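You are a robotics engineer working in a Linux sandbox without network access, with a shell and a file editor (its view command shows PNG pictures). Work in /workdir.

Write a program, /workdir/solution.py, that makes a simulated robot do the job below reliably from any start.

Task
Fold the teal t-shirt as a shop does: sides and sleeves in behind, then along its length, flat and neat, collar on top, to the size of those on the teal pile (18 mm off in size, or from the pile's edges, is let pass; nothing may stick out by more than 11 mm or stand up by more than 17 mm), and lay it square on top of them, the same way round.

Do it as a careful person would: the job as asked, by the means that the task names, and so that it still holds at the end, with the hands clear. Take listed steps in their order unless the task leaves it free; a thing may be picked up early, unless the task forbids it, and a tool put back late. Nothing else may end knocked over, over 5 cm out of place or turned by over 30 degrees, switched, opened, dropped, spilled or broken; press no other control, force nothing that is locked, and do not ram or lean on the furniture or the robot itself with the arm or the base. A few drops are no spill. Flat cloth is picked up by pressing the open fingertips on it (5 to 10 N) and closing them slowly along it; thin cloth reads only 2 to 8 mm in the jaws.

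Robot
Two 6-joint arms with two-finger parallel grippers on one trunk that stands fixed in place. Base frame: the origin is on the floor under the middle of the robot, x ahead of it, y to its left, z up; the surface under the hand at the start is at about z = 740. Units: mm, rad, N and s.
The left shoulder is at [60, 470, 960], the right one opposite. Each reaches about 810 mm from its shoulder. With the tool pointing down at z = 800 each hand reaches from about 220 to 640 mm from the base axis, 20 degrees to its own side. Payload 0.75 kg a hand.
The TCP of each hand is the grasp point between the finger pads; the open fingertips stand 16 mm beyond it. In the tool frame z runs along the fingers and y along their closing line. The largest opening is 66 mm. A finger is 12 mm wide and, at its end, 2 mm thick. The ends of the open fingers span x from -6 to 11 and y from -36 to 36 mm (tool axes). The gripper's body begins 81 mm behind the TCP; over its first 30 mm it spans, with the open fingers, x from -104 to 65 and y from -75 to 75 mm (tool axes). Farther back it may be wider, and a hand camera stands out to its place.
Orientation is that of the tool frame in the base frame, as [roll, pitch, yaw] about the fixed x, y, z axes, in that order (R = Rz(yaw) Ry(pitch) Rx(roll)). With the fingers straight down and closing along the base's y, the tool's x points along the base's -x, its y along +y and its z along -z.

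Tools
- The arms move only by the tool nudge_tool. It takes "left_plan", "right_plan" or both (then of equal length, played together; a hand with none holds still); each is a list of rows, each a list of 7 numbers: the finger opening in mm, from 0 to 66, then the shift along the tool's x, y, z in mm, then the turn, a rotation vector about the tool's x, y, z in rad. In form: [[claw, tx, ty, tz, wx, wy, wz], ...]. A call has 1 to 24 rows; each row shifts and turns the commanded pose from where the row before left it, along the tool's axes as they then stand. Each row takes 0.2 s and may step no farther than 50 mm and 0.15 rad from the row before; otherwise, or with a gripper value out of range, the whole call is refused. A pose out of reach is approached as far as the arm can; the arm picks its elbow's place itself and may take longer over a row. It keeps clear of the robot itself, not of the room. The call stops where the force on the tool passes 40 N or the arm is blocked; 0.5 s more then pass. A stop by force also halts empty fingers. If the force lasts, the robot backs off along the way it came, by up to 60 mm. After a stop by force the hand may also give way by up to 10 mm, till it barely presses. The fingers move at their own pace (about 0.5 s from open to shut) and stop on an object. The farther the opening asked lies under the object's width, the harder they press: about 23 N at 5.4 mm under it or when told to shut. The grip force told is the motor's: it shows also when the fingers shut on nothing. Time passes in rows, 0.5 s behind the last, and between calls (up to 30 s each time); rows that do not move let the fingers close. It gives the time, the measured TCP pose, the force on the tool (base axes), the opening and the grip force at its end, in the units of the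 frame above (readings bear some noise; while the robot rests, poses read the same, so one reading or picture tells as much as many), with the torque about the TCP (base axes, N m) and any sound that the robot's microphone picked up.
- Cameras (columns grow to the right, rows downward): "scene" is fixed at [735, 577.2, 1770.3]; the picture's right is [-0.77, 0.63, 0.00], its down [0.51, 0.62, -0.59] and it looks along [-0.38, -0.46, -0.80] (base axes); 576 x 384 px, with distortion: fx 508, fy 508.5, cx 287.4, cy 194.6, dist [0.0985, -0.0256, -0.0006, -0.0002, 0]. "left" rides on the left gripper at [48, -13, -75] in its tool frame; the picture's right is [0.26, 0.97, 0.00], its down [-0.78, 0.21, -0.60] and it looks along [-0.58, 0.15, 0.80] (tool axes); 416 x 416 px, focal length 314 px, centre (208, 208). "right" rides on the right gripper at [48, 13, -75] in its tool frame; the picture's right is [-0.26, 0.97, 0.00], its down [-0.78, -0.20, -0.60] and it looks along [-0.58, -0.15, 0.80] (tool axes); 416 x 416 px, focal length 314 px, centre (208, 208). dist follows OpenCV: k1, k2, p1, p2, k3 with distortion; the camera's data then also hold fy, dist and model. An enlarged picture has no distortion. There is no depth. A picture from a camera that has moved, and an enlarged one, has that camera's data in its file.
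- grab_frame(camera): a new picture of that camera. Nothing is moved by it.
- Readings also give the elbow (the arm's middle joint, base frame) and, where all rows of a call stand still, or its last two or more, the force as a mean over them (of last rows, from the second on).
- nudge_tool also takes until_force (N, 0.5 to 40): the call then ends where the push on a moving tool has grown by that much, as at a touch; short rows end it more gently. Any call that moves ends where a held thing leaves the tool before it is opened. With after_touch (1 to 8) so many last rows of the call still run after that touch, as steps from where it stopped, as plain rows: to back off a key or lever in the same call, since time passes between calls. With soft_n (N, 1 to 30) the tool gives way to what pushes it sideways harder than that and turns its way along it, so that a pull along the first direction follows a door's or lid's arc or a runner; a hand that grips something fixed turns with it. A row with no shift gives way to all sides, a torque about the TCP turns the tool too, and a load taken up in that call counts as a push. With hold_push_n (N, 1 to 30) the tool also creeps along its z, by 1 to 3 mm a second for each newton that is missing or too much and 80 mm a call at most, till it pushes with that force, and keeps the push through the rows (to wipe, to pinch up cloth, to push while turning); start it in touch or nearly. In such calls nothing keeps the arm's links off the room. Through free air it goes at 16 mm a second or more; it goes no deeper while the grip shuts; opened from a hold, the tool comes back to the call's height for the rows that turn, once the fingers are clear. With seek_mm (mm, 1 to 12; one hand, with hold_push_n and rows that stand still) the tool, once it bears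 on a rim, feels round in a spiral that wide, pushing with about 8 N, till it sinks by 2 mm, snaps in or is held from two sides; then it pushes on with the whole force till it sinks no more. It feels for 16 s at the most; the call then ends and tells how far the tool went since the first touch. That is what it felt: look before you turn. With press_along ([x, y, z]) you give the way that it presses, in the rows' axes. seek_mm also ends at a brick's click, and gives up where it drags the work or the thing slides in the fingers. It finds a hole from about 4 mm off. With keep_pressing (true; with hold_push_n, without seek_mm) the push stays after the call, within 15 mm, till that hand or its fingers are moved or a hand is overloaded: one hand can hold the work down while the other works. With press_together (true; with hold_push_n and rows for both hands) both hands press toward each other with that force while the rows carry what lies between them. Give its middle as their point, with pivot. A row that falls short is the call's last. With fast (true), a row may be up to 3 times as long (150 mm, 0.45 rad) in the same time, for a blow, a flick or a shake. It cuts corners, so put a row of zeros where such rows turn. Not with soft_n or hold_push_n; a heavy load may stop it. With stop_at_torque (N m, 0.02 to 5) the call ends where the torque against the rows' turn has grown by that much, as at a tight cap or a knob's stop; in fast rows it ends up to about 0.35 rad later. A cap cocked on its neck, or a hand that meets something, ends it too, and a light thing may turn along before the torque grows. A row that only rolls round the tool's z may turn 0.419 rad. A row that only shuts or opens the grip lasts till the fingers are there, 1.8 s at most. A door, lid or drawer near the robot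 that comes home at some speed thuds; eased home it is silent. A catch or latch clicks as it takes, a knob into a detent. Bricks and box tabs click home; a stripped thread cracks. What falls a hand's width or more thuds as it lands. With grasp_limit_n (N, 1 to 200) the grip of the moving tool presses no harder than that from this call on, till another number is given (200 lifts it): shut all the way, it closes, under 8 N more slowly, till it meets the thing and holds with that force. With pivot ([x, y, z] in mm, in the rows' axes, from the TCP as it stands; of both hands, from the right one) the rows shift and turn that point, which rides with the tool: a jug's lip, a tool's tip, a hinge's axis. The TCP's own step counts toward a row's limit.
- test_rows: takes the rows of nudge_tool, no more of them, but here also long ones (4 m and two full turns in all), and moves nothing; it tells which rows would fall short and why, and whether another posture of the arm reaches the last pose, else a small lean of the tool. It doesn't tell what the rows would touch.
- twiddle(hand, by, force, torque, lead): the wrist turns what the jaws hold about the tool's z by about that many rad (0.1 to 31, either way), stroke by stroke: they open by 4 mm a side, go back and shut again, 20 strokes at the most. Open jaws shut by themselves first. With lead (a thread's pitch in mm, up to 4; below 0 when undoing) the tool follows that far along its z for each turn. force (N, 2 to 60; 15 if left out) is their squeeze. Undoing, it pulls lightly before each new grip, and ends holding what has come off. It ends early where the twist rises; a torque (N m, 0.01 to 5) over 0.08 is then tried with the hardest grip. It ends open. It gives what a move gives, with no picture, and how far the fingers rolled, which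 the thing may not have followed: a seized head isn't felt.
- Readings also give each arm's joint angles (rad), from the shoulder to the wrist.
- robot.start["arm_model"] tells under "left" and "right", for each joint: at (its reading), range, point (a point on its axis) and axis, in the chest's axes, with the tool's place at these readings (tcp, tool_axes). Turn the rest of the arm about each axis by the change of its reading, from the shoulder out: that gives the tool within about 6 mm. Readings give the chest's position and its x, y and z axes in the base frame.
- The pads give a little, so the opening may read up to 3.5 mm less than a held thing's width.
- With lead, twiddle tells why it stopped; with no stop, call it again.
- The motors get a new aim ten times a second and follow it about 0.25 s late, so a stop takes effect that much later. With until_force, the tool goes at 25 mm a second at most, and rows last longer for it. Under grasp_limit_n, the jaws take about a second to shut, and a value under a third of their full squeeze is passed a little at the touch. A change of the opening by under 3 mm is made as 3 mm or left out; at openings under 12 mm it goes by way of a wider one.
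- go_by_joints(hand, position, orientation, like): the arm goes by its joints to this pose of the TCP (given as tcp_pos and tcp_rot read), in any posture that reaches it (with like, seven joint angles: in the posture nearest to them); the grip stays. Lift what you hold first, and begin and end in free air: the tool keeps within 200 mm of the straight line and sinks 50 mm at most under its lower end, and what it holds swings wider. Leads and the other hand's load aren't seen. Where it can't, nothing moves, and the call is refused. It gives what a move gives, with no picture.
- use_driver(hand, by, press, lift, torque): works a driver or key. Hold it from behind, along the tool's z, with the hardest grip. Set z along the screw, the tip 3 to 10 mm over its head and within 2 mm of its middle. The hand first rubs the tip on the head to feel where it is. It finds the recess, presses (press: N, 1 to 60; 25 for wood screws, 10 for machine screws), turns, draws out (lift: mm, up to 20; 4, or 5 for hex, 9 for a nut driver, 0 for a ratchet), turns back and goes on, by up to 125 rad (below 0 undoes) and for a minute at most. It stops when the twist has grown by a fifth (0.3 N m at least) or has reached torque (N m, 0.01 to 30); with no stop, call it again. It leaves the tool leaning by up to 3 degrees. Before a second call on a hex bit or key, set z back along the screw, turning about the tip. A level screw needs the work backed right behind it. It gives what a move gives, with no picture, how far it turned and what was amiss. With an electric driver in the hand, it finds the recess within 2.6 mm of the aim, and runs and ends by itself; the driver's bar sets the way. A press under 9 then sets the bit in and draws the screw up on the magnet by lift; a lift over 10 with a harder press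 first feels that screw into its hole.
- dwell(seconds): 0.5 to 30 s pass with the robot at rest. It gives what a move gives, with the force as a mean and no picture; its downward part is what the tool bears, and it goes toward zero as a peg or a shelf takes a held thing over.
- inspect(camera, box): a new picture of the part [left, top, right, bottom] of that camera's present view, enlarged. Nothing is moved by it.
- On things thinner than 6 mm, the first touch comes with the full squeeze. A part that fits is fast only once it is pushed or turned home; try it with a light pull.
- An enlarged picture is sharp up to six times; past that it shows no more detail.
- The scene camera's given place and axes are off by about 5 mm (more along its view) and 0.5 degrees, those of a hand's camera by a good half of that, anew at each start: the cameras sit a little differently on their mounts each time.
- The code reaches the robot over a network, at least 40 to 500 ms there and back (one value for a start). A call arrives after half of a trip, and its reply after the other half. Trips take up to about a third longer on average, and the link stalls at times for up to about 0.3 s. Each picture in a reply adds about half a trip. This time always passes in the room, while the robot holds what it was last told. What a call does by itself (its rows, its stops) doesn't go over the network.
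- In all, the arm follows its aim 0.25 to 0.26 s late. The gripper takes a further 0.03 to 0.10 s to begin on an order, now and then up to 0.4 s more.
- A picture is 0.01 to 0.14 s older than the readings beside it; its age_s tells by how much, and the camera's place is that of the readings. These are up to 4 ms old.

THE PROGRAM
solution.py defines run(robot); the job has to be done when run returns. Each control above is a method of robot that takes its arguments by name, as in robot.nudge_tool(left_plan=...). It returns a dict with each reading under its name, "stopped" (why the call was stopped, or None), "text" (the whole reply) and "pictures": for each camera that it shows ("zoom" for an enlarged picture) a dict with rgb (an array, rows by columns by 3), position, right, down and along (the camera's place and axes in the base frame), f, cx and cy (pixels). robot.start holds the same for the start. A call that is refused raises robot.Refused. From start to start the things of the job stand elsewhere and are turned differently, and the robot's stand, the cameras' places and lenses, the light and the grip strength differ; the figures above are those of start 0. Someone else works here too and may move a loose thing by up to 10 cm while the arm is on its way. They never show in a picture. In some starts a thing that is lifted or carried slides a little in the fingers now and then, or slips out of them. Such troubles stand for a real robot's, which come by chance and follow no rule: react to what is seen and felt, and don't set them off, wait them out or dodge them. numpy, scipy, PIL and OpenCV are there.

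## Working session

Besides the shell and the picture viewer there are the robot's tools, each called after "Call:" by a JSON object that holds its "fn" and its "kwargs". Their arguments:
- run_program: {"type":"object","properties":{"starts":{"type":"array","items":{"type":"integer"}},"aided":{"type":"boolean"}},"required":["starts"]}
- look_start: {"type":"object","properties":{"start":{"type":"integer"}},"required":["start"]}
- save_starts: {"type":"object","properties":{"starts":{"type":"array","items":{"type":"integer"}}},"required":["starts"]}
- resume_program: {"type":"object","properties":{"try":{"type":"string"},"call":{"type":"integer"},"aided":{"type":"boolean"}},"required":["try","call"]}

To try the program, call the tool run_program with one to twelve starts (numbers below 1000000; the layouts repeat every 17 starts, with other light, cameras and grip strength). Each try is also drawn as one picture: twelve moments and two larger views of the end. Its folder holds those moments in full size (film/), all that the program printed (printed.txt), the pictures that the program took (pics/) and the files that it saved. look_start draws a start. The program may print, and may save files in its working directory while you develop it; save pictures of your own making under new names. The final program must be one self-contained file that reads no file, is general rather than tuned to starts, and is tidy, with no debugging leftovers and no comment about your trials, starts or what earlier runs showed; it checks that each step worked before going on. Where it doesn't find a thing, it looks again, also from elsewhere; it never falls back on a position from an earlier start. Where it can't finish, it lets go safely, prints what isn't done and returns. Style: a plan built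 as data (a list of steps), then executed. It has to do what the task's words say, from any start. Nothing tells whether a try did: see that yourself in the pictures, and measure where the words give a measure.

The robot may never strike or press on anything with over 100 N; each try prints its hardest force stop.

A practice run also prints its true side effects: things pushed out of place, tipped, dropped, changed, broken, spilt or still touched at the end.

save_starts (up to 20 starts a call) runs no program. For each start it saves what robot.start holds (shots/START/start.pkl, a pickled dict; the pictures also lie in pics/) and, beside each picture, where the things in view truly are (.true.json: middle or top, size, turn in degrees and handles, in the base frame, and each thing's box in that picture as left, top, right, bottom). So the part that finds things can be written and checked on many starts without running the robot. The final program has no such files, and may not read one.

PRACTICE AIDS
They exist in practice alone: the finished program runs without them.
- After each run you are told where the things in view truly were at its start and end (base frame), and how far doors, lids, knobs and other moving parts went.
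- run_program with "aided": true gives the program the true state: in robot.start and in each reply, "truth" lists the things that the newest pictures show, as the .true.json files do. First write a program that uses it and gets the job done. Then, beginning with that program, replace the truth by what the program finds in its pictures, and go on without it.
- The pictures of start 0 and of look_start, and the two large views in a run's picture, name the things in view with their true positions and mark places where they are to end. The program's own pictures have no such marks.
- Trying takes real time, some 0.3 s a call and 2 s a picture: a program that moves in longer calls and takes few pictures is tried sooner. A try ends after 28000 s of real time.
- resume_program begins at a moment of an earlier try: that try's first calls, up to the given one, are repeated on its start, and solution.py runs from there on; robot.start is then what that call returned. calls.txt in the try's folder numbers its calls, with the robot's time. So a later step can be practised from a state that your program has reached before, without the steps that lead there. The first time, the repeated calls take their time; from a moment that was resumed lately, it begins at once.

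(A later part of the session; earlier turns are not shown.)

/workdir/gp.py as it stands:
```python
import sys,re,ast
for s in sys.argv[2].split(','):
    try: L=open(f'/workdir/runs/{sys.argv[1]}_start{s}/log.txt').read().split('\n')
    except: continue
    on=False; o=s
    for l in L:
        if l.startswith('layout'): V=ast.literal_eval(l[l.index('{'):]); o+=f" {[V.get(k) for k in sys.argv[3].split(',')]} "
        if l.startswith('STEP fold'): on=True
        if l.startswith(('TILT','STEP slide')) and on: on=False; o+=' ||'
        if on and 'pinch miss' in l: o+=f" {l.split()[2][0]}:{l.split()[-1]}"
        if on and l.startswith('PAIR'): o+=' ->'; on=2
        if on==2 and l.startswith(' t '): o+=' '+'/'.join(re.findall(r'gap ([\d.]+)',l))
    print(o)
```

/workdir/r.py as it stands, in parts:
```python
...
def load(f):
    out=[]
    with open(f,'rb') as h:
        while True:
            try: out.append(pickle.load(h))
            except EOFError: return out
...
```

View /tmp/a.png

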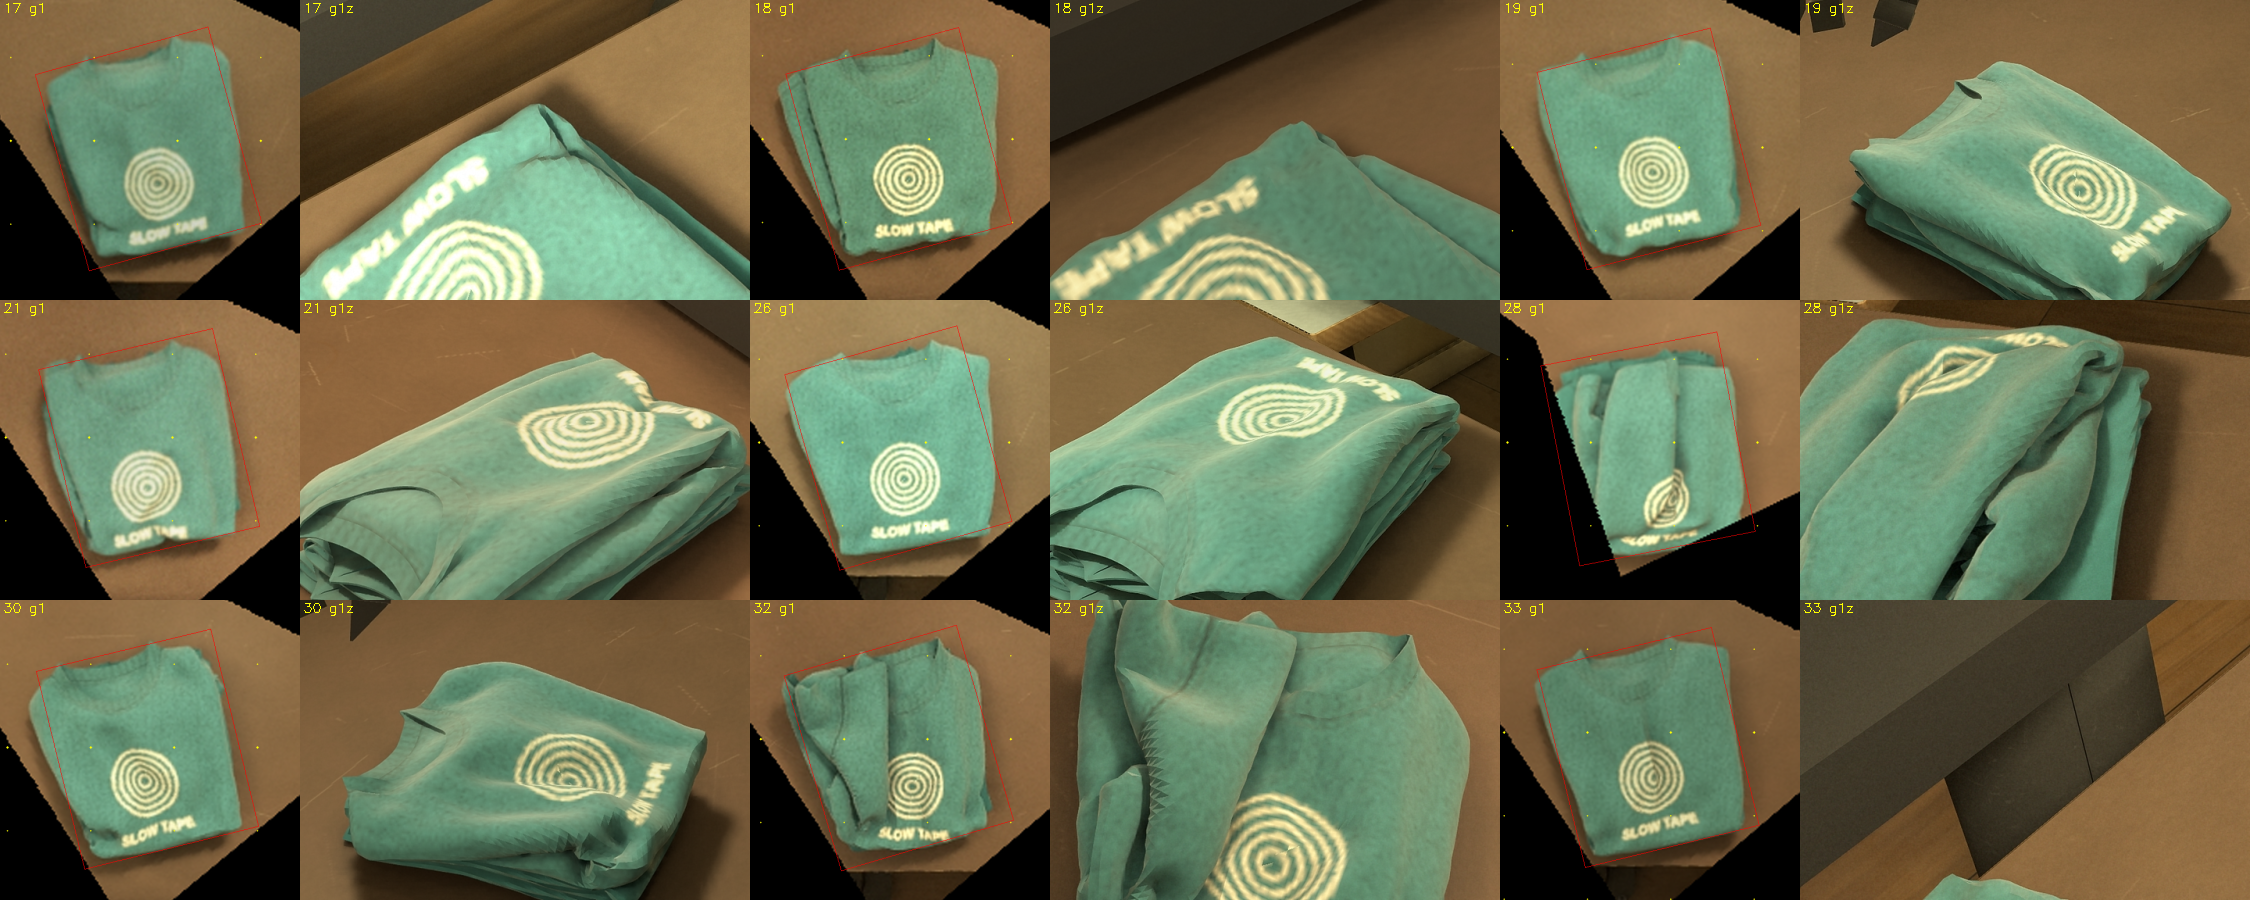

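```bash
cd /workdir; ls shots | head -30; python3 - <<'E'
import json,glob
f=sorted(glob.glob('shots/0/pics/*.true.json'))
for x in f[:3]:
    print(x)
    d=json.load(open(x))
    for t in (d if isinstance(d,list) else d.get('things',d)): print('  ',t)
E
sed -n '/STEP fold the/,$p' runs/019_start33/log.txt | cut -c1-260 | head -70
```

```text
0
1
10
11
12
13
14
15
16
2
3
4
5
6
7
8
9
shots/0/pics/000_left.true.json
   {'name': 'teal t-shirt', 'centre': [481.0, 137.0, 766.0], 'corners': [[354.0, 152.0, 745.0], [438.0, 10.0, 769.0], [601.0, 127.0, 743.0], [524.0, 280.0, 748.0]], 'top_z': 820.0, 'own_corners': [[422.0, 136.0, 746.0], [464.0, 170.0, 742.0], [478.0, 102.0, 741.0], [534.0, 273.0, 747.0]], 'lies_open': 0.2, 'neck': [533.0, 158.0, 742.0], 'box': [0, 0, 127, 156]}
   {'name': 'blue card box right side', 'centre': [433.0, 361.0, 741.0], 'moves': 'turns', 'axis': [-1.0, 0.0, 0.0], 'pivot': [433.0, 384.0, 741.0], 'now': 0.0, 'shut_open': [90.0, 0.0], 'box': [176, 0, 239, 139]}
   {'name': 'blue card box right front ear', 'centre': [331.0, 361.0, 741.0], 'handles': [[309.0, 365.0, 741.0]], 'moves': 'turns', 'axis': [0.0, 1.0, 0.0], 'pivot': [360.0, 360.0, 741.0], 'now': -0.0, 'shut_open': [90.0, 0.0]}
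   {'name': 'blue card box right back ear', 'centre': [532.0, 361.0, 741.0], 'handles': [[551.0, 365.0, 741.0]], 'moves': 'turns', 'axis': [0.0, -1.0, 0.0], 'pivot': [506.0, 360.0, 741.0], 'now': 0.0, 'shut_open': [90.0, 0.0], 'box': [175, 135, 210, 175]}
   {'name': 'blue card box', 'centre': [433.0, 480.0, 741.0], 'size': [193.0, 153.0, 3.0], 'yaw': -90.0, 'tilt': 0, 'foot_top_z': [740.0, 743.0], 'box': [211, 0, 411, 156]}
   {'name': 'blue card box front wall', 'centre': [334.0, 480.0, 741.0], 'moves': 'turns', 'axis': [0.0, 1.0, 0.0], 'pivot': [357.0, 480.0, 741.0], 'now': -0.0, 'shut_open': [90.0, 0.0], 'box': [261, 0, 416, 31]}
   {'name': 'blue card box wall top', 'centre': [308.0, 480.0, 741.0], 'moves': 'turns', 'axis': [0.0, 1.0, 0.0], 'pivot': [312.0, 480.0, 741.0], 'now': -0.0, 'shut_open': [90.0, 0.0]}
   {'name': 'blue card box inner wall', 'centre': [283.0, 480.0, 741.0], 'handles': [[268.0, 480.0, 741.0]], 'moves': 'turns', 'axis': [0.0, 1.0, 0.0], 'pivot': [305.0, 480.0, 741.0], 'now': 0.0, 'shut_open': [90.0, 0.0]}
   {'name': 'blue card box back wall', 'centre': [532.0, 480.0, 741.0], 'moves': 'turns', 'axis': [0.0, -1.0, 0.0], 'pivot': [510.0, 480.0, 741.0], 'now': -0.0, 'shut_open': [90.0, 0.0], 'box': [206, 141, 349, 181]}
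   {'name': 'blue card box right lid wing', 'centre': [629.0, 371.0, 741.0], 'handles': [[639.0, 359.0, 741.0]], 'moves': 'turns', 'axis': [-1.0, 0.0, 0.0], 'pivot': [626.0, 388.0, 741.0], 'now': 0.0, 'shut_open': [90.0, 0.0], 'box': [172, 176, 208, 246]}
   {'name': 'blue card box left side', 'centre': [433.0, 599.0, 741.0], 'moves': 'turns', 'axis': [1.0, 0.0, 0.0], 'pivot': [433.0, 577.0, 741.0], 'now': 0.0, 'shut_open': [90.0, 0.0], 'box': [350, 34, 416, 158]}
   {'name': 'blue card box lid', 'centre': [626.0, 480.0, 741.0], 'moves': 'turns', 'axis': [0.0, -1.0, 0.0], 'pivot': [555.0, 480.0, 741.0], 'now': 0.0, 'shut_open': [90.0, 0.0], 'box': [193, 173, 309, 253]}
   {'name': 'blue card box left front ear', 'centre': [331.0, 599.0, 741.0], 'handles': [[309.0, 590.0, 741.0]], 'moves': 'turns', 'axis': [0.0, 1.0, 0.0], 'pivot': [360.0, 600.0, 741.0], 'now': -0.0, 'shut_open': [90.0, 0.0], 'box': [411, 24, 416, 36]}
   {'name': 'blue card box left back ear', 'centre': [532.0, 599.0, 741.0], 'handles': [[551.0, 590.0, 741.0]], 'moves': 'turns', 'axis': [0.0, -1.0, 0.0], 'pivot': [506.0, 600.0, 741.0], 'now': 0.0, 'shut_open': [90.0, 0.0], 'box': [342, 154, 378, 182]}
shots/0/pics/000_right.true.json
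   {'name': 'teal t-shirt', 'centre': [481.0, 137.0, 766.0], 'corners': [[354.0, 152.0, 745.0], [438.0, 10.0, 769.0], [601.0, 127.0, 743.0], [524.0, 280.0, 748.0]], 'top_z': 820.0, 'own_corners': [[422.0, 136.0, 746.0], [464.0, 170.0, 742.0], [478.0, 102.0, 741.0], [534.0, 273.0, 747.0]], 'lies_open': 0.2, 'neck': [533.0, 158.0, 742.0], 'box': [308, 25, 416, 152]}
   {'name': 'blue card box right side', 'centre': [433.0, 361.0, 741.0], 'moves': 'turns', 'axis': [-1.0, 0.0, 0.0], 'pivot': [433.0, 384.0, 741.0], 'now': 0.0, 'shut_open': [90.0, 0.0]}
   {'name': 'blue card box right front ear', 'centre': [331.0, 361.0, 741.0], 'handles': [[309.0, 365.0, 741.0]], 'moves': 'turns', 'axis': [0.0, 1.0, 0.0], 'pivot': [360.0, 360.0, 741.0], 'now': -0.0, 'shut_open': [90.0, 0.0]}
   {'name': 'blue card box right back ear', 'centre': [532.0, 361.0, 741.0], 'handles': [[551.0, 365.0, 741.0]], 'moves': 'turns', 'axis': [0.0, -1.0, 0.0], 'pivot': [506.0, 360.0, 741.0], 'now': 0.0, 'shut_open': [90.0, 0.0]}
   {'name': 'blue card box', 'centre': [433.0, 480.0, 741.0], 'size': [193.0, 153.0, 3.0], 'yaw': -90.0, 'tilt': 0, 'foot_top_z': [740.0, 743.0]}
   {'name': 'blue card box front wall', 'centre': [334.0, 480.0, 741.0], 'moves': 'turns', 'axis': [0.0, 1.0, 0.0], 'pivot': [357.0, 480.0, 741.0], 'now': -0.0, 'shut_open': [90.0, 0.0]}
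   {'name': 'blue card box wall top', 'centre': [308.0, 480.0, 741.0], 'moves': 'turns', 'axis': [0.0, 1.0, 0.0], 'pivot': [312.0, 480.0, 741.0], 'now': -0.0, 'shut_open': [90.0, 0.0]}
   {'name': 'blue card box inner wall', 'centre': [283.0, 480.0, 741.0], 'handles': [[268.0, 480.0, 741.0]], 'moves': 'turns', 'axis': [0.0, 1.0, 0.0], 'pivot': [305.0, 480.0, 741.0], 'now': 0.0, 'shut_open': [90.0, 0.0]}
   {'name': 'blue card box back wall', 'centre': [532.0, 480.0, 741.0], 'moves': 'turns', 'axis': [0.0, -1.0, 0.0], 'pivot': [510.0, 480.0, 741.0], 'now': -0.0, 'shut_open': [90.0, 0.0]}
   {'name': 'blue card box right lid wing', 'centre': [629.0, 371.0, 741.0], 'handles': [[639.0, 359.0, 741.0]], 'moves': 'turns', 'axis': [-1.0, 0.0, 0.0], 'pivot': [626.0, 388.0, 741.0], 'now': 0.0, 'shut_open': [90.0, 0.0]}
   {'name': 'blue card box left side', 'centre': [433.0, 599.0, 741.0], 'moves': 'turns', 'axis': [1.0, 0.0, 0.0], 'pivot': [433.0, 577.0, 741.0], 'now': 0.0, 'shut_open': [90.0, 0.0]}
   {'name': 'blue card box lid', 'centre': [626.0, 480.0, 741.0], 'moves': 'turns', 'axis': [0.0, -1.0, 0.0], 'pivot': [555.0, 480.0, 741.0], 'now': 0.0, 'shut_open': [90.0, 0.0]}
   {'name': 'blue card box left front ear', 'centre': [331.0, 599.0, 741.0], 'handles': [[309.0, 590.0, 741.0]], 'moves': 'turns', 'axis': [0.0, 1.0, 0.0], 'pivot': [360.0, 600.0, 741.0], 'now': -0.0, 'shut_open': [90.0, 0.0]}
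   {'name': 'blue card box left back ear', 'centre': [532.0, 599.0, 741.0], 'handles': [[551.0, 590.0, 741.0]], 'moves': 'turns', 'axis': [0.0, -1.0, 0.0], 'pivot': [506.0, 600.0, 741.0], 'now': 0.0, 'shut_open': [90.0, 0.0]}
shots/0/pics/000_scene.true.json
   {'name': 'teal t-shirt', 'centre': [481.0, 137.0, 766.0], 'corners': [[354.0, 152.0, 745.0], [438.0, 10.0, 769.0], [601.0, 127.0, 743.0], [524.0, 280.0, 748.0]], 'top_z': 820.0, 'own_corners': [[422.0, 136.0, 746.0], [464.0, 170.0, 742.0], [478.0, 102.0, 741.0], [534.0, 273.0, 747.0]], 'lies_open': 0.2, 'neck': [533.0, 158.0, 742.0], 'box': [203, 231, 299, 346]}
   {'name': 'blue card box right side', 'centre': [433.0, 361.0, 741.0], 'moves': 'turns', 'axis': [-1.0, 0.0, 0.0], 'pivot': [433.0, 384.0, 741.0], 'now': 0.0, 'shut_open': [90.0, 0.0], 'box': [301, 318, 369, 381]}
   {'name': 'blue card box right front ear', 'centre': [331.0, 361.0, 741.0], 'handles': [[309.0, 365.0, 741.0]], 'moves': 'turns', 'axis': [0.0, 1.0, 0.0], 'pivot': [360.0, 360.0, 741.0], 'now': -0.0, 'shut_open': [90.0, 0.0], 'box': [354, 306, 388, 333]}
   {'name': 'blue card box right back ear', 'centre': [532.0, 361.0, 741.0], 'handles': [[551.0, 365.0, 741.0]], 'moves': 'turns', 'axis': [0.0, -1.0, 0.0], 'pivot': [506.0, 360.0, 741.0], 'now': 0.0, 'shut_open': [90.0, 0.0], 'box': [285, 364, 315, 390]}
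   {'name': 'blue card box', 'centre': [433.0, 480.0, 741.0], 'size': [193.0, 153.0, 3.0], 'yaw': -90.0, 'tilt': 0, 'foot_top_z': [740.0, 743.0], 'box': [315, 334, 424, 391]}
   {'name': 'blue card box front wall', 'centre': [334.0, 480.0, 741.0], 'moves': 'turns', 'axis': [0.0, 1.0, 0.0], 'pivot': [357.0, 480.0, 741.0], 'now': -0.0, 'shut_open': [90.0, 0.0], 'box': [370, 320, 454, 391]}
   {'name': 'blue card box wall top', 'centre': [308.0, 480.0, 741.0], 'moves': 'turns', 'axis': [0.0, 1.0, 0.0], 'pivot': [312.0, 480.0, 741.0], 'now': -0.0, 'shut_open': [90.0, 0.0], 'box': [386, 319, 459, 391]}
   {'name': 'blue card box inner wall', 'centre': [283.0, 480.0, 741.0], 'handles': [[268.0, 480.0, 741.0]], 'moves': 'turns', 'axis': [0.0, 1.0, 0.0], 'pivot': [305.0, 480.0, 741.0], 'now': 0.0, 'shut_open': [90.0, 0.0], 'box': [388, 309, 473, 392]}
   {'name': 'blue card box back wall', 'centre': [532.0, 480.0, 741.0], 'moves': 'turns', 'axis': [0.0, -1.0, 0.0], 'pivot': [510.0, 480.0, 741.0], 'now': -0.0, 'shut_open': [90.0, 0.0], 'box': [307, 382, 321, 390]}
   {'name': 'blue card box right lid wing', 'centre': [629.0, 371.0, 741.0], 'handles': [[639.0, 359.0, 741.0]], 'moves': 'turns', 'axis': [-1.0, 0.0, 0.0], 'pivot': [626.0, 388.0, 741.0], 'now': 0.0, 'shut_open': [90.0, 0.0]}
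   {'name': 'blue card box left side', 'centre': [433.0, 599.0, 741.0], 'moves': 'turns', 'axis': [1.0, 0.0, 0.0], 'pivot': [433.0, 577.0, 741.0], 'now': 0.0, 'shut_open': [90.0, 0.0]}
   {'name': 'blue card box lid', 'centre': [626.0, 480.0, 741.0], 'moves': 'turns', 'axis': [0.0, -1.0, 0.0], 'pivot': [555.0, 480.0, 741.0], 'now': 0.0, 'shut_open': [90.0, 0.0]}
   {'name': 'blue card box left front ear', 'centre': [331.0, 599.0, 741.0], 'handles': [[309.0, 590.0, 741.0]], 'moves': 'turns', 'axis': [0.0, 1.0, 0.0], 'pivot': [360.0, 600.0, 741.0], 'now': -0.0, 'shut_open': [90.0, 0.0]}
   {'name': 'blue card box left back ear', 'centre': [532.0, 599.0, 741.0], 'handles': [[551.0, 590.0, 741.0]], 'moves': 'turns', 'axis': [0.0, -1.0, 0.0], 'pivot': [506.0, 600.0, 741.0], 'now': 0.0, 'shut_open': [90.0, 0.0]}
STEP fold the shirt along its length onto the pile
TAKE left [451. 122.] -2.88 0 [456.77 123.15 758.74  -0.39  -0.1   -2.88]
TAKE right [336. 103.] 0.16 0 [325.78 101.59 756.03   0.71   0.11   0.16]
 t 291.7   | l [496. 131. 913.] [-0.28 -0.18 -2.87] err [-0.  2.  4.] F [-4.2, 2.7, -0.4] gap 48.0 | r [294.  96. 906.] [0.71 0.11 0.16] err [8. 1. 0.] F [-1.2, -4.1, -0.4] gap 48.0
 t 293.1   | l [458. 124. 787.] [-0.38 -0.11 -2.88] err [ 1. -2. 10.] F [1.5, -1.0, 0.3] gap 48.0 | r [324. 100. 774.] [0.71 0.1  0.17] err [4. 2. 0.] F [-0.8, -3.4, 2.1] gap 48.0
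 t 300.6   | l [459. 123. 762.] [-0.38 -0.12 -2.88] err [ 4. -5. 11.] F [-1.8, 1.9, 9.5] gap 7.7 | r [328. 106. 758.] [0.74 0.13 0.16] err [11. 11. -0.] F [-1.8, -3.8, 10.7] gap 7.3
   pinch miss left [ 2.2 -0.   3.4] gap 7.7
   pinch miss right [2.9 4.8 2.6] gap 7.3
PAIR [396.  114.8] 114.6 0.118
FOLD skew -0.04 length 245 half 58 lean 0.4 end [ 282. -294.]
HANG 236
 t 303.0   | l [452. 121. 997.] [-0.27 -0.16 -3.02] err [ -1.  -3. -19.] F [-0.1, 0.4, -1.4] gap 4.2 | r [338. 111. 985.] [0.75 0.15 0.13] err [  6.   5. -26.] F [1.3, 2.2, -0.8] gap 6.9
 t 307.2   | l [ 495. -171. 1026.] [ 0.61 -1.17 -1.37] err [  2.   2. -10.] F [-4.5, 5.2, 0.3] gap 4.0 | r [ 531. -301. 1028.] [-0.28  1.27  1.77] err [ 6.  5. -9.] F [-3.0, 0.0, -0.5] gap 6.2
 t 308.0   | l [ 496. -170. 1026.] [ 0.61 -1.16 -1.36] err [  6.   1. -21.] F [4.5, -2.9, -1.0] gap 4.0 | r [ 529. -307. 1029.] [-0.29  1.26  1.77] err [  9.   7. -18.] F [2.1, 0.2, -1.6] gap 6.2
  TRUTH g1h {'centre': [512.0, -238.0, 915.0], 'corners': [[479.0, -314.0, 803.0], [562.0, -305.0, 845.0], [584.0, -168.0, 833.0], [495.0, -161.0, 1007.0]], 'top_z': 1039.0, 'own_corners': [[496.0, -218.0, 803.0], [498.0, -269.0, 800.0], [477.0, -258.0, 850.0]
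TILT 0.1
 t 312.0   | l [ 301. -219.  833.] [ 0.31 -0.69 -1.36] err [ 5.  2. -8.] F [-1.9, 6.4, 0.8] gap 3.9 | r [ 332. -349.  833.] [-0.06  0.78  1.79] err [10. 10. -7.] F [1.7, -0.1, -0.7] gap 4.1
 t 313.0   | l [ 270. -227.  812.] [ 0.29 -0.68 -1.36] err [ 9.  3. -5.] F [-1.0, 7.3, 2.2] gap 3.9 | r [ 300. -360.  813.] [-0.05  0.76  1.79] err [15. 10. -3.] F [2.8, 0.9, 3.7] gap 4.2
 t 313.9   | l [ 270. -228.  810.] [ 0.29 -0.68 -1.36] err [13.  4. -5.] F [-0.4, 7.3, 3.5] gap 3.9 | r [ 297. -361.  812.] [-0.03  0.76  1.79] err [18. 10. -1.] F [4.5, 0.6, 7.2] gap 4.3
 t 315.3   | l [ 245. -234.  807.] [ 0.29 -0.68 -1.36] err [ 8.  3. -8.] F [-0.1, 4.2, 0.7] gap 44.2 | r [ 271. -366.  806.] [-0.06  0.76  1.79] err [11. 10. -7.] F [2.4, 0.9, -0.3] gap 44.1
 t 316.8   | l [ 243. -233.  915.] [ 0.3  -0.73 -1.36] err [  5.   3. -30.] F [0.0, -0.6, -1.4] gap 44.2 | r [ 264. -368.  933.] [-0.07  0.76  1.79] err [  4.   8. -10.] F [0.5, 0.4, -1.8] gap 44.0
 t 321.2   | l [ 378.  -13. 1075.] [ 0.22 -0.32 -0.99] err [-2. -0. -5.] F [-2.8, 5.0, -2.7] gap 44.2 | r [ 386. -530. 1064.] [ 0.37 -0.05 -0.2 ] err [  6.   3. -16.] F [-0.9, -0.9, -1.1] gap 44.0
 t 325.5   | r [ 408. -257. 1174.] [ 0.67  0.58 -2.18] err [  5.  -2. -10.] F [-1.0, -1.1, -1.0] gap 66.0
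  view 38 right
PILE [ 380.95 -273.98    0.24] 0.77
  TRUTH {'centre': [379.0, -273.0, 796.0], 'corners': [[251.0, -210.0, 795.0], [284.0, -387.0, 791.0], [499.0, -369.0, 792.0], [456.0, -138.0, 792.0]], 'top_z': 824.0, 'own_corners': [[475.0, -226.0, 793.0], [484.0, -296.0, 791.0], [431.0, -271.0, 791.0], [426
PACKET g1 [ 381.93 -272.93    0.24] len [-121.  124.] edges [ -95. -102. -103. -106. -110. -115. -119.] [ 97.  98. 101. 106. 110. 113. 115.] emblem [-36.   5.]
  TRUTH g1z {'centre': [379.0, -273.0, 796.0], 'corners': [[251.0, -210.0, 795.0], [284.0, -387.0, 791.0], [499.0, -369.0, 792.0], [456.0, -138.0, 792.0]], 'top_z': 824.0, 'own_corners': [[475.0, -226.0, 793.0], [484.0, -296.0, 791.0], [431.0, -271.0, 791.0], 
STEP slide the pile back
PUSH [ 381.93 -272.93    0.24] [ 496.84 -506.53    0.53] 209 cost 7 [ 496.84 -506.53    0.53]
 t 331.1   | r [ 339. -126.  783.] [ 0.08 -0.28 -1.33] err [7. 9. 2.] F [0.6, 0.0, 0.6] gap 66.0 | l [ 360.  328. 1058.] [ 0.36 -0.17 -0.43] err [-0. -2. -2.] F [1.4, -1.0, 1.9] gap 44.2
 t 331.9   | r [ 333. -136.  766.] [ 0.08 -0.28 -1.32] err [9. 8. 0.] F [0.5, -0.8, 0.2] gap 66.0
 t 333.5   | r [ 357. -246.  759.] [ 0.1  -0.28 -1.23] err [ 5.  9. -8.] F [1.4, 3.1, -0.9] gap 66.0
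 t 335.2   | r [ 391. -328.  763.] [ 0.12 -0.27 -1.13] err [  7.  10. -10.] F [2.0, 1.5, -2.1] gap 66.0
 t 336.6   | r [ 424. -409.  765.] [ 0.14 -0.25 -1.04] err [ 6. 12. -9.] F [1.2, 1.6, -0.1] gap 66.0
 t 337.4   | r [ 424. -413.  767.] [ 0.14 -0.25 -1.04] err [  7.  11. -10.] F [2.1, 1.5, -1.9] gap 66.0
 t 338.8   | r [ 405. -392.  905.] [ 0.13 -0.25 -1.04] err [  6.   2. -12.] F [-0.5, -0.9, -0.8] gap 66.0
 t 342.9   | r [ 529. -499. 1171.] [ 0.87  0.08 -2.81] err [  5.   5. -13.] F [-2.6, 0.5, -0.9] gap 66.0
  view 39 right
PILE [ 483.34 -511.31    0.44] 0.8
  TRUTH {'centre': [481.0, -510.0, 796.0], 'corners': [[342.0, -473.0, 795.0], [412.0, -642.0, 793.0], [618.0, -579.0, 791.0], [528.0, -361.0, 792.0]], 'top_z': 823.0, 'own_corners': [[564.0, -445.0, 792.0], [588.0, -511.0, 791.0], [530.0, -498.0, 791.0], [523
 t 349.2   | l [ 359.  329. 1057.] [ 0.35 -0.17 -0.43] err [-1. -1. -3.] F [0.0, -0.7, 0.4] gap 44.2 | r [ 382. -341. 1066.] [0.4  0.17 0.17] err [ 9.  2. -3.] F [2.6, 1.6, 1.1] gap 66.0
 t 350.2   | l [ 359.  329. 1057.] [ 0.35 -0.17 -0.43] err [-1. -1. -3.] F [1.8, -0.8, 0.8] gap 44.2 | r [ 369. -327. 1059.] [0.36 0.17 0.42] err [ 9.  3. -1.] F [1.8, 0.5, 0.4] gap 66.0
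HOME [ 496.83532715 -506.53314209    0.52872887] [ 483.34432983 -511.31414795    0.44462378]
  SLAB [480.0, -508.0, 771.0] -64.0
  SLAB [489.0, -503.0, 750.0] -64.0
  TRUTH {'centre': [481.0, -510.0, 796.0], 'corners': [[342.0, -473.0, 795.0], [412.0, -642.0, 793.0], [618.0, -579.0, 791.0], [528.0, -361.0, 792.0]], 'top_z': 823.0, 'own_corners': [[564.0, -445.0, 792.0], [588.0, -511.0, 791.0], [530.0, -498.0, 791.0], [523
```

```bash
cd /workdir; grep -h -o "{[^{}]*folded teal[^{}]*}" -r shots/0/pics/*.true.json | head; python3 - <<'E'
import json,glob
for s in (0,1,2):
  for x in sorted(glob.glob(f'shots/{s}/pics/*scene.true.json')):
    d=json.load(open(x))
    for t in (d if isinstance(d,list) else d.get('things',d)):
        if 'card box' not in t['name']: print(s,t)
E
ls sim; cat sim/w2.py | head -120
```

```text
0 {'name': 'teal t-shirt', 'centre': [481.0, 137.0, 766.0], 'corners': [[354.0, 152.0, 745.0], [438.0, 10.0, 769.0], [601.0, 127.0, 743.0], [524.0, 280.0, 748.0]], 'top_z': 820.0, 'own_corners': [[422.0, 136.0, 746.0], [464.0, 170.0, 742.0], [478.0, 102.0, 741.0], [534.0, 273.0, 747.0]], 'lies_open': 0.2, 'neck': [533.0, 158.0, 742.0], 'box': [203, 231, 299, 346]}
1 {'name': 'teal t-shirt', 'centre': [368.0, -62.0, 766.0], 'corners': [[259.0, -131.0, 745.0], [414.0, -188.0, 769.0], [467.0, 5.0, 743.0], [311.0, 76.0, 748.0]], 'top_z': 820.0, 'own_corners': [[322.0, -101.0, 746.0], [333.0, -48.0, 742.0], [387.0, -91.0, 741.0], [323.0, 77.0, 747.0]], 'lies_open': 0.2, 'neck': [395.0, -14.0, 742.0], 'box': [253, 257, 423, 381]}
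1 {'name': 'folded teal t-shirt', 'centre': [460.0, -521.0, 771.0], 'size': [215.0, 244.0, 21.0], 'yaw': -58.0, 'tilt': 0, 'foot_top_z': [761.0, 781.0]}
1 {'name': 'folded teal t-shirt', 'centre': [466.0, -512.0, 750.0], 'size': [215.0, 244.0, 21.0], 'yaw': -61.0, 'tilt': 0, 'foot_top_z': [738.0, 762.0], 'box': [581, 386, 587, 395]}
2 {'name': 'teal t-shirt', 'centre': [354.0, 35.0, 766.0], 'corners': [[225.0, 28.0, 745.0], [333.0, -97.0, 770.0], [474.0, 45.0, 743.0], [372.0, 184.0, 748.0]], 'top_z': 820.0, 'own_corners': [[295.0, 24.0, 746.0], [331.0, 65.0, 742.0], [357.0, 0.0, 741.0], [383.0, 178.0, 747.0]], 'lies_open': 0.2, 'neck': [401.0, 64.0, 742.0], 'box': [199, 242, 330, 361]}
2 {'name': 'cased cassette', 'centre': [450.0, 671.0, 775.0], 'size': [109.0, 70.0, 17.0], 'yaw': 0.0, 'tilt': 90, 'foot_top_z': [740.0, 810.0]}
2 {'name': 'box leaflet', 'centre': [747.0, 480.0, 873.0], 'size': [420.0, 193.0, 265.0], 'yaw': -90.0, 'tilt': 0, 'foot_top_z': [740.0, 1005.0]}
cl.py
lib.py
t1.py
t2.py
t3.py
t4.py
t5.py
t6.py
t7.py
t8.py
twin.py
u.py
u1.py
u2.py
u3.py
u4.py
u5.py
u6.py
u7.py
u8.py
w1.py
w2.py
w3.py
from twin import *
import traceback
def job(n):
    L=P.ORDER[n]; d=f'/workdir/runs/tw_start{L}'; os.system(f'rm -rf {d}; mkdir -p {d}'); os.chdir(d)
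    P.V.update(P.variant(n)); P.COUNT.clear()
    c=Cloth(lb=13); c.x[:,0]+=290; r=Twin(c,HOME[L]); r.start['truth']=[]; j=P.Job(r); j.pile=r.pile.copy(); P.log('layout',L,P.V)
    def pushed(arms,push):
        r.pushing=True; c.box=None; old=r.pile.copy(); PUSH(arms,push); r.pile=push.places[-1,0]+r.rng.normal(0,1,3)*[5,5,.03]; r.pushing=False
        if j.on_pile: c.x[:,:2]=r.pile[:2]+P.spin(c.x[:,:2]-old[:2],r.pile[2]-old[2])
        if r.pile[1]>-320: c.box=(np.array([*r.pile[:2],0]),np.array([122,107,41.]),12,r.pile[2])
    P.push_pile=pushed
    try:
        j.overview(name='m4')
        for name,step in P.PLAN[4:]: P.log('STEP',name); step(j); r.out.append(f'{step.__name__} {r.t:.0f}')
    except Exception as e: r.out.append(traceback.format_exc()[-700:])
    print(n,L,'\n'.join(r.out),flush=True)
PUSH=P.push_pile
pmap(job,[int(v) for v in sys.argv[1].split(',')])
```

```bash
cd /workdir; for s in 17 18 19 21 23 26 30 33; do echo -n "$s: "; grep -E "TRUTH|^(M4|M5|F0|F1|PACKET)" runs/019_start$s/log.txt | python3 -c "
import sys,ast
last=None
for l in sys.stdin:
    if 'TRUTH' in l:
        t=ast.literal_eval(l[l.index('{'):]); last=(t['centre'][2]-740,t['top_z']-740)
    else: print(l.split()[0],last,end=' ')
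print(last)
"; done; ls runs/019_start33 runs/019_start33/film | head -80
```

```text
17: M4 (8.0, 44.0) M5 (5.0, 31.0) F0 (6.0, 23.0) F1 (9.0, 33.0) PACKET (58.0, 88.0) (58.0, 88.0)
18: M4 (8.0, 40.0) M5 (6.0, 52.0) F0 (5.0, 24.0) F1 (8.0, 28.0) PACKET (54.0, 77.0) (54.0, 77.0)
19: M4 (9.0, 41.0) M5 (5.0, 29.0) F0 (6.0, 25.0) F1 (9.0, 32.0) PACKET (57.0, 86.0) (57.0, 85.0)
21: M4 (10.0, 48.0) M5 (6.0, 55.0) F0 (5.0, 20.0) F1 (9.0, 30.0) PACKET (57.0, 81.0) (57.0, 80.0)
23: M4 (10.0, 45.0) M5 (4.0, 29.0) F0 (6.0, 23.0) F1 (9.0, 31.0) PACKET (51.0, 77.0) (52.0, 82.0)
26: M4 (9.0, 37.0) M5 (5.0, 31.0) F0 (5.0, 20.0) F1 (8.0, 28.0) PACKET (57.0, 81.0) (57.0, 81.0)
30: M4 (8.0, 35.0) M5 (4.0, 31.0) F0 (5.0, 27.0) F1 (8.0, 29.0) PACKET (56.0, 81.0) (56.0, 80.0)
33: M4 (9.0, 35.0) M5 (5.0, 36.0) F0 (6.0, 24.0) F1 (8.0, 26.0) PACKET (56.0, 84.0) (56.0, 83.0)
runs/019_start33:
calls.txt
f0.png
f1.png
film
film.png
g1.png
g1h.png
g1z.png
log.txt
m0.png
m2.png
m4.png
m5.png
p.png
p_1.png
p_2.png
p_3.png
p_4.png
pics
printed.txt
solution.py
views.pkl

runs/019_start33/film:
00_0s.png
01_19s.png
02_40s.png
03_60s.png
04_84s.png
05_111s.png
06_133s.png
07_163s.png
08_199s.png
09_248s.png
10_301s.png
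11_351s.png
```

```bash
cd /workdir; for s in 10 11; do grep -B4 -A3 -i "force" runs/022_start$s/log.txt | cut -c1-250; echo; done; grep -h -i "stop" runs/022_start1[01]/calls.txt | cut -c1-300 | head
```

```text
  TRUTH {'centre': [534.0, 77.0, 766.0], 'corners': [[405.0, 83.0, 745.0], [500.0, -52.0, 769.0], [654.0, 75.0, 743.0], [567.0, 223.0, 748.0]], 'top_z': 820.0, 'own_corners': [[475.0, 72.0, 746.0], [514.0, 108.0, 742.0], [533.0, 42.0, 741.0], [577.0,
PUSH [ 459.08 -329.65    0.78] [ 500.18 -445.34    0.16] 92 cost 7 [ 500.18 -445.34    0.16]
 t 145.9   | r [ 385. -175.  782.] [ 0.15 -0.13 -0.79] err [-1.  5.  4.] F [-0.3, 0.7, 0.5] gap 65.9 | l [ 359.  330. 1060.] [ 0.36 -0.18 -0.43] err [-1.  0.  0.] F [0.2, 0.1, -0.3] gap 65.9
 t 147.0   | r [ 387. -180.  761.] [ 0.15 -0.13 -0.79] err [0. 6. 4.] F [0.3, 1.2, 0.9] gap 65.9
 t 148.7 stopped in row 5 (right hand): the force on the tool passed its limit at 40 N (the readings are from after the stop); the commanded pose is now the measured one  | r [ 414. -197.  757.] [ 0.12 -0.13 -0.82] err [-121.  130.   -1.] F [1.4, 2.1
 t 150.6   | r [ 402. -158.  896.] [ 0.11 -0.15 -0.81] err [-4. -5. -8.] F [-0.4, -0.1, -1.4] gap 65.9
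 t 155.0   | r [ 522. -436. 1183.] [ 0.84  0.28 -2.56] err [-4.  1. -1.] F [-2.5, 0.5, -2.5] gap 65.9
  view 30 right
--
  TRUTH {'centre': [534.0, 77.0, 766.0], 'corners': [[405.0, 83.0, 745.0], [500.0, -52.0, 769.0], [654.0, 75.0, 743.0], [567.0, 223.0, 748.0]], 'top_z': 820.0, 'own_corners': [[475.0, 72.0, 746.0], [514.0, 108.0, 742.0], [533.0, 42.0, 741.0], [577.0,
PUSH [ 459.68 -329.21    0.77] [ 500.18 -445.34    0.16] 92 cost 7 [ 500.18 -445.34    0.16]
 t 164.4   | r [ 385. -177.  786.] [ 0.15 -0.14 -0.78] err [-2.  3.  8.] F [-0.1, 1.2, 1.5] gap 65.9 | l [ 359.  330. 1060.] [ 0.36 -0.18 -0.43] err [-1.  0.  0.] F [-0.6, -0.9, 0.0] gap 65.9
 t 165.4   | r [ 388. -180.  762.] [ 0.15 -0.14 -0.78] err [-2.  4.  9.] F [0.7, -0.4, 0.7] gap 65.9
 t 167.4 stopped in row 6 (right hand): the force on the tool passed its limit at 40 N (the readings are from after the stop); the commanded pose is now the measured one  | r [ 439. -208.  757.] [ 0.12 -0.15 -0.91] err [-96. 117.   4.] F [4.8, 0.6, 2
 t 169.3   | r [ 423. -162.  896.] [ 0.1  -0.16 -0.89] err [-10.   1.  -8.] F [0.2, -0.1, -1.7] gap 65.9
 t 173.3   | r [ 524. -431. 1175.] [ 0.82  0.29 -2.56] err [-2.  6. -9.] F [-0.2, 0.3, -1.7] gap 65.9
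  view 32 right

PUSH [ 383.49 -361.84   -0.17] [ 388.   -245.      0.22] 109 cost 3 [ 388.   -245.      0.22]
 t 55.2   | r [ 383. -497.  987.] [0.2  0.36 0.65] err [ 2.  0. 10.] F [0.5, -0.1, 1.5] gap 66.0 | l [ 360.  330. 1058.] [ 0.35 -0.17 -0.43] err [ 0.  0. -2.] F [1.1, -1.2, 0.3] gap 66.0
 t 57.8   | r [ 377. -521.  785.] [0.06 0.32 1.4 ] err [2. 1. 8.] F [1.1, 0.1, 1.2] gap 66.0 | l [ 360.  330. 1058.] [ 0.35 -0.17 -0.43] err [-0.  0. -2.] F [0.8, 0.3, -0.4] gap 66.0
 t 58.5   | r [ 377. -519.  761.] [0.06 0.32 1.4 ] err [4. 3. 7.] F [0.8, -0.4, 1.7] gap 66.0
 t 60.2 stopped in row 6 (right hand): the force on the tool passed its limit at 40 N (the readings are from after the stop); the commanded pose is now the measured one  | r [ 399. -465.  758.] [0.04 0.32 1.46] err [ -31. -108.    5.] F [3.7, 2.2, -0
 t 61.8   | r [ 403. -511.  899.] [0.02 0.32 1.44] err [-6. -3. -6.] F [-1.1, 1.4, -1.0] gap 66.0
 t 67.1   | r [ 408. -271. 1134.] [ 0.5   0.58 -1.56] err [  2.  -6. -10.] F [1.1, 0.0, -1.5] gap 66.0
 t 68.7   | r [ 407. -232. 1180.] [ 0.59  0.64 -2.05] err [ 2. -8. -5.] F [-1.4, -1.8, -2.7] gap 66.0
```

```bash
cd /workdir; python3 hang.py 019 17,18,19,21,23,26,30,32,33; python3 gp.py 019 17,18,19,21,22,23,24,26,28,30,32,33 half,loff
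```

```text
17 span 94.6 STRIP neck [237, 28] hem [[-237, 29], [-238, -48]]
    HANG head 0.3 span 89 dz 0 neck [53, 13, -220] hem [[-26, 15, -226], [17, -34, -230]] mid [ 520. -230. 1024.]
    END head 0.2 span 92 dz 4 neck [214, 7, -16] hem [[197, 18, -8], [214, -67, -8]] mid [ 295. -292.  801.] hangmid [233, 16, 223] course 0.27
18 span 116.8 STRIP neck [232, 31] hem [[-248, 41], [-229, -29]]
    HANG head 0.28 span 113 dz 10 neck [10, 12, -215] hem [[26, 58, -228], [-10, -44, -239]] mid [ 519. -228. 1030.]
    END head 0.22 span 116 dz -1 neck [216, -9, -15] hem [[221, 103, -12], [199, -63, -11]] mid [ 293. -288.  798.] hangmid [234, 10, 232] course 0.26
19 span 100.3 STRIP neck [242, 6] hem [[-233, 44], [-225, -23]]
    HANG head 0.22 span 99 dz -9 neck [1, -18, -229] hem [[-6, 61, -242], [-4, -28, -223]] mid [ 530. -229. 1019.]
    END head 0.19 span 99 dz -2 neck [207, 3, -17] hem [[199, 105, -9], [197, -28, -15]] mid [ 304. -285.  799.] hangmid [232, 13, 220] course 0.24
21 span 118.9 STRIP neck [236, 45] hem [[-243, 27], [-226, -30]]
    HANG head 0.18 span 116 dz -19 neck [27, -14, -215] hem [[1, 52, -257], [12, -58, -228]] mid [ 519. -240. 1025.]
    END head 0.13 span 117 dz 2 neck [201, 22, -9] hem [[214, 97, -17], [201, -53, -4]] mid [ 294. -296.  800.] hangmid [230, 27, 225] course 0.25
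23 span 110.8 STRIP neck [235, 18] hem [[-240, 31], [-231, -28]]
    HANG head 0.27 span 105 dz 0 neck [12, 23, -219] hem [[-14, 35, -228], [3, -17, -228]] mid [ 523. -226. 1026.]
    END head 0.13 span 108 dz 3 neck [211, 3, -22] hem [[209, 68, -18], [187, -45, -15]] mid [ 295. -275.  799.] hangmid [233, 18, 227] course 0.21
26 span 111.4 STRIP neck [238, 30] hem [[-232, 23], [-230, -52]]
    HANG head 0.3 span 103 dz -3 neck [-19, 16, -214] hem [[-26, 29, -219], [-2, -30, -231]] mid [ 521. -230. 1023.]
    END head 0.19 span 108 dz 3 neck [206, -3, -17] hem [[202, 43, -8], [197, -73, -5]] mid [ 298. -293.  800.] hangmid [231, 19, 223] course 0.27
30 span 115.8 STRIP neck [235, 14] hem [[-244, 22], [-236, -47]]
    HANG head 0.26 span 111 dz 6 neck [26, 10, -207] hem [[0, 33, -222], [-10, -27, -233]] mid [ 530. -233. 1028.]
    END head 0.22 span 115 dz -3 neck [208, 25, -15] hem [[213, 67, -10], [176, -74, -11]] mid [ 298. -288.  799.] hangmid [237, 3, 229] course 0.23
32 span 97.9 STRIP neck [238, 25] hem [[-241, 41], [-234, -38]]
    HANG head 0.34 span 97 dz 5 neck [1, -5, -216] hem [[-15, 76, -247], [9, -28, -236]] mid [ 517. -230. 1028.]
    END head 0.3 span 98 dz -5 neck [207, -28, -3] hem [[220, 92, 4], [200, -66, -3]] mid [ 293. -293.  796.] hangmid [232, -4, 232] course 0.28
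33 span 114.6 STRIP neck [238, 18] hem [[-234, 32], [-229, -49]]
    HANG head 0.2 span 111 dz -3 neck [-5, 22, -225] hem [[-14, 23, -220], [-22, -27, -223]] mid [ 514. -238. 1023.]
    END head 0.2 span 114 dz -2 neck [213, 5, -17] hem [[199, 30, -6], [194, -41, -8]] mid [ 285. -294.  799.] hangmid [236, 10, 224] course 0.24
17 [48, 0.25]  l:5.5 r:4.2 r:7.6 -> 4.8/6.7 4.4/6.5 4.4/6.5 ||
18 [58, 0.25]  l:8.2 r:4.1 r:6.9 -> 7.9/6.8 7.3/6.3 7.3/6.3 ||
19 [48, 0.1]  l:7.1 r:6.9 -> 6.1/6.7 3.6/6.3 3.6/6.3 ||
21 [58, 0.1]  l:4.8 r:8.5 -> 4.6/7.8 4.4/4.6 4.4/4.6 ||
22 [48, 0.25]  l:7.1 r:8.2 -> 3.7/7.8 3.7/7.1 3.7/7.1 ||
23 [58, 0.25]  l:7.2 r:8.5 -> 3.8/8.1 3.6/7.5 3.6/7.5 ||
24 [48, 0.1]  l:7.4 r:7.2 -> 6.5/7.0 4.2/6.5 4.2/6.5 ||
26 [58, 0.1]  l:8.0 r:6.6 -> 4.5/6.6 4.2/6.3 4.5/6.3 ||
28 [48, 0.25]  l:6.7 r:6.1 -> 3.5/4.6 3.5/4.1 3.5/4.1 ||
30 [58, 0.25]  l:7.8 r:7.8 -> 4.7/7.0 4.3/6.6 4.3/6.6 ||
32 [48, 0.1]  l:5.9 r:4.4 r:8.9 -> 3.3/7.8 3.3/5.2 3.3/5.2 ||
33 [58, 0.1]  l:7.7 r:7.3 -> 4.2/6.9 4.0/6.2 4.0/6.2 ||
```

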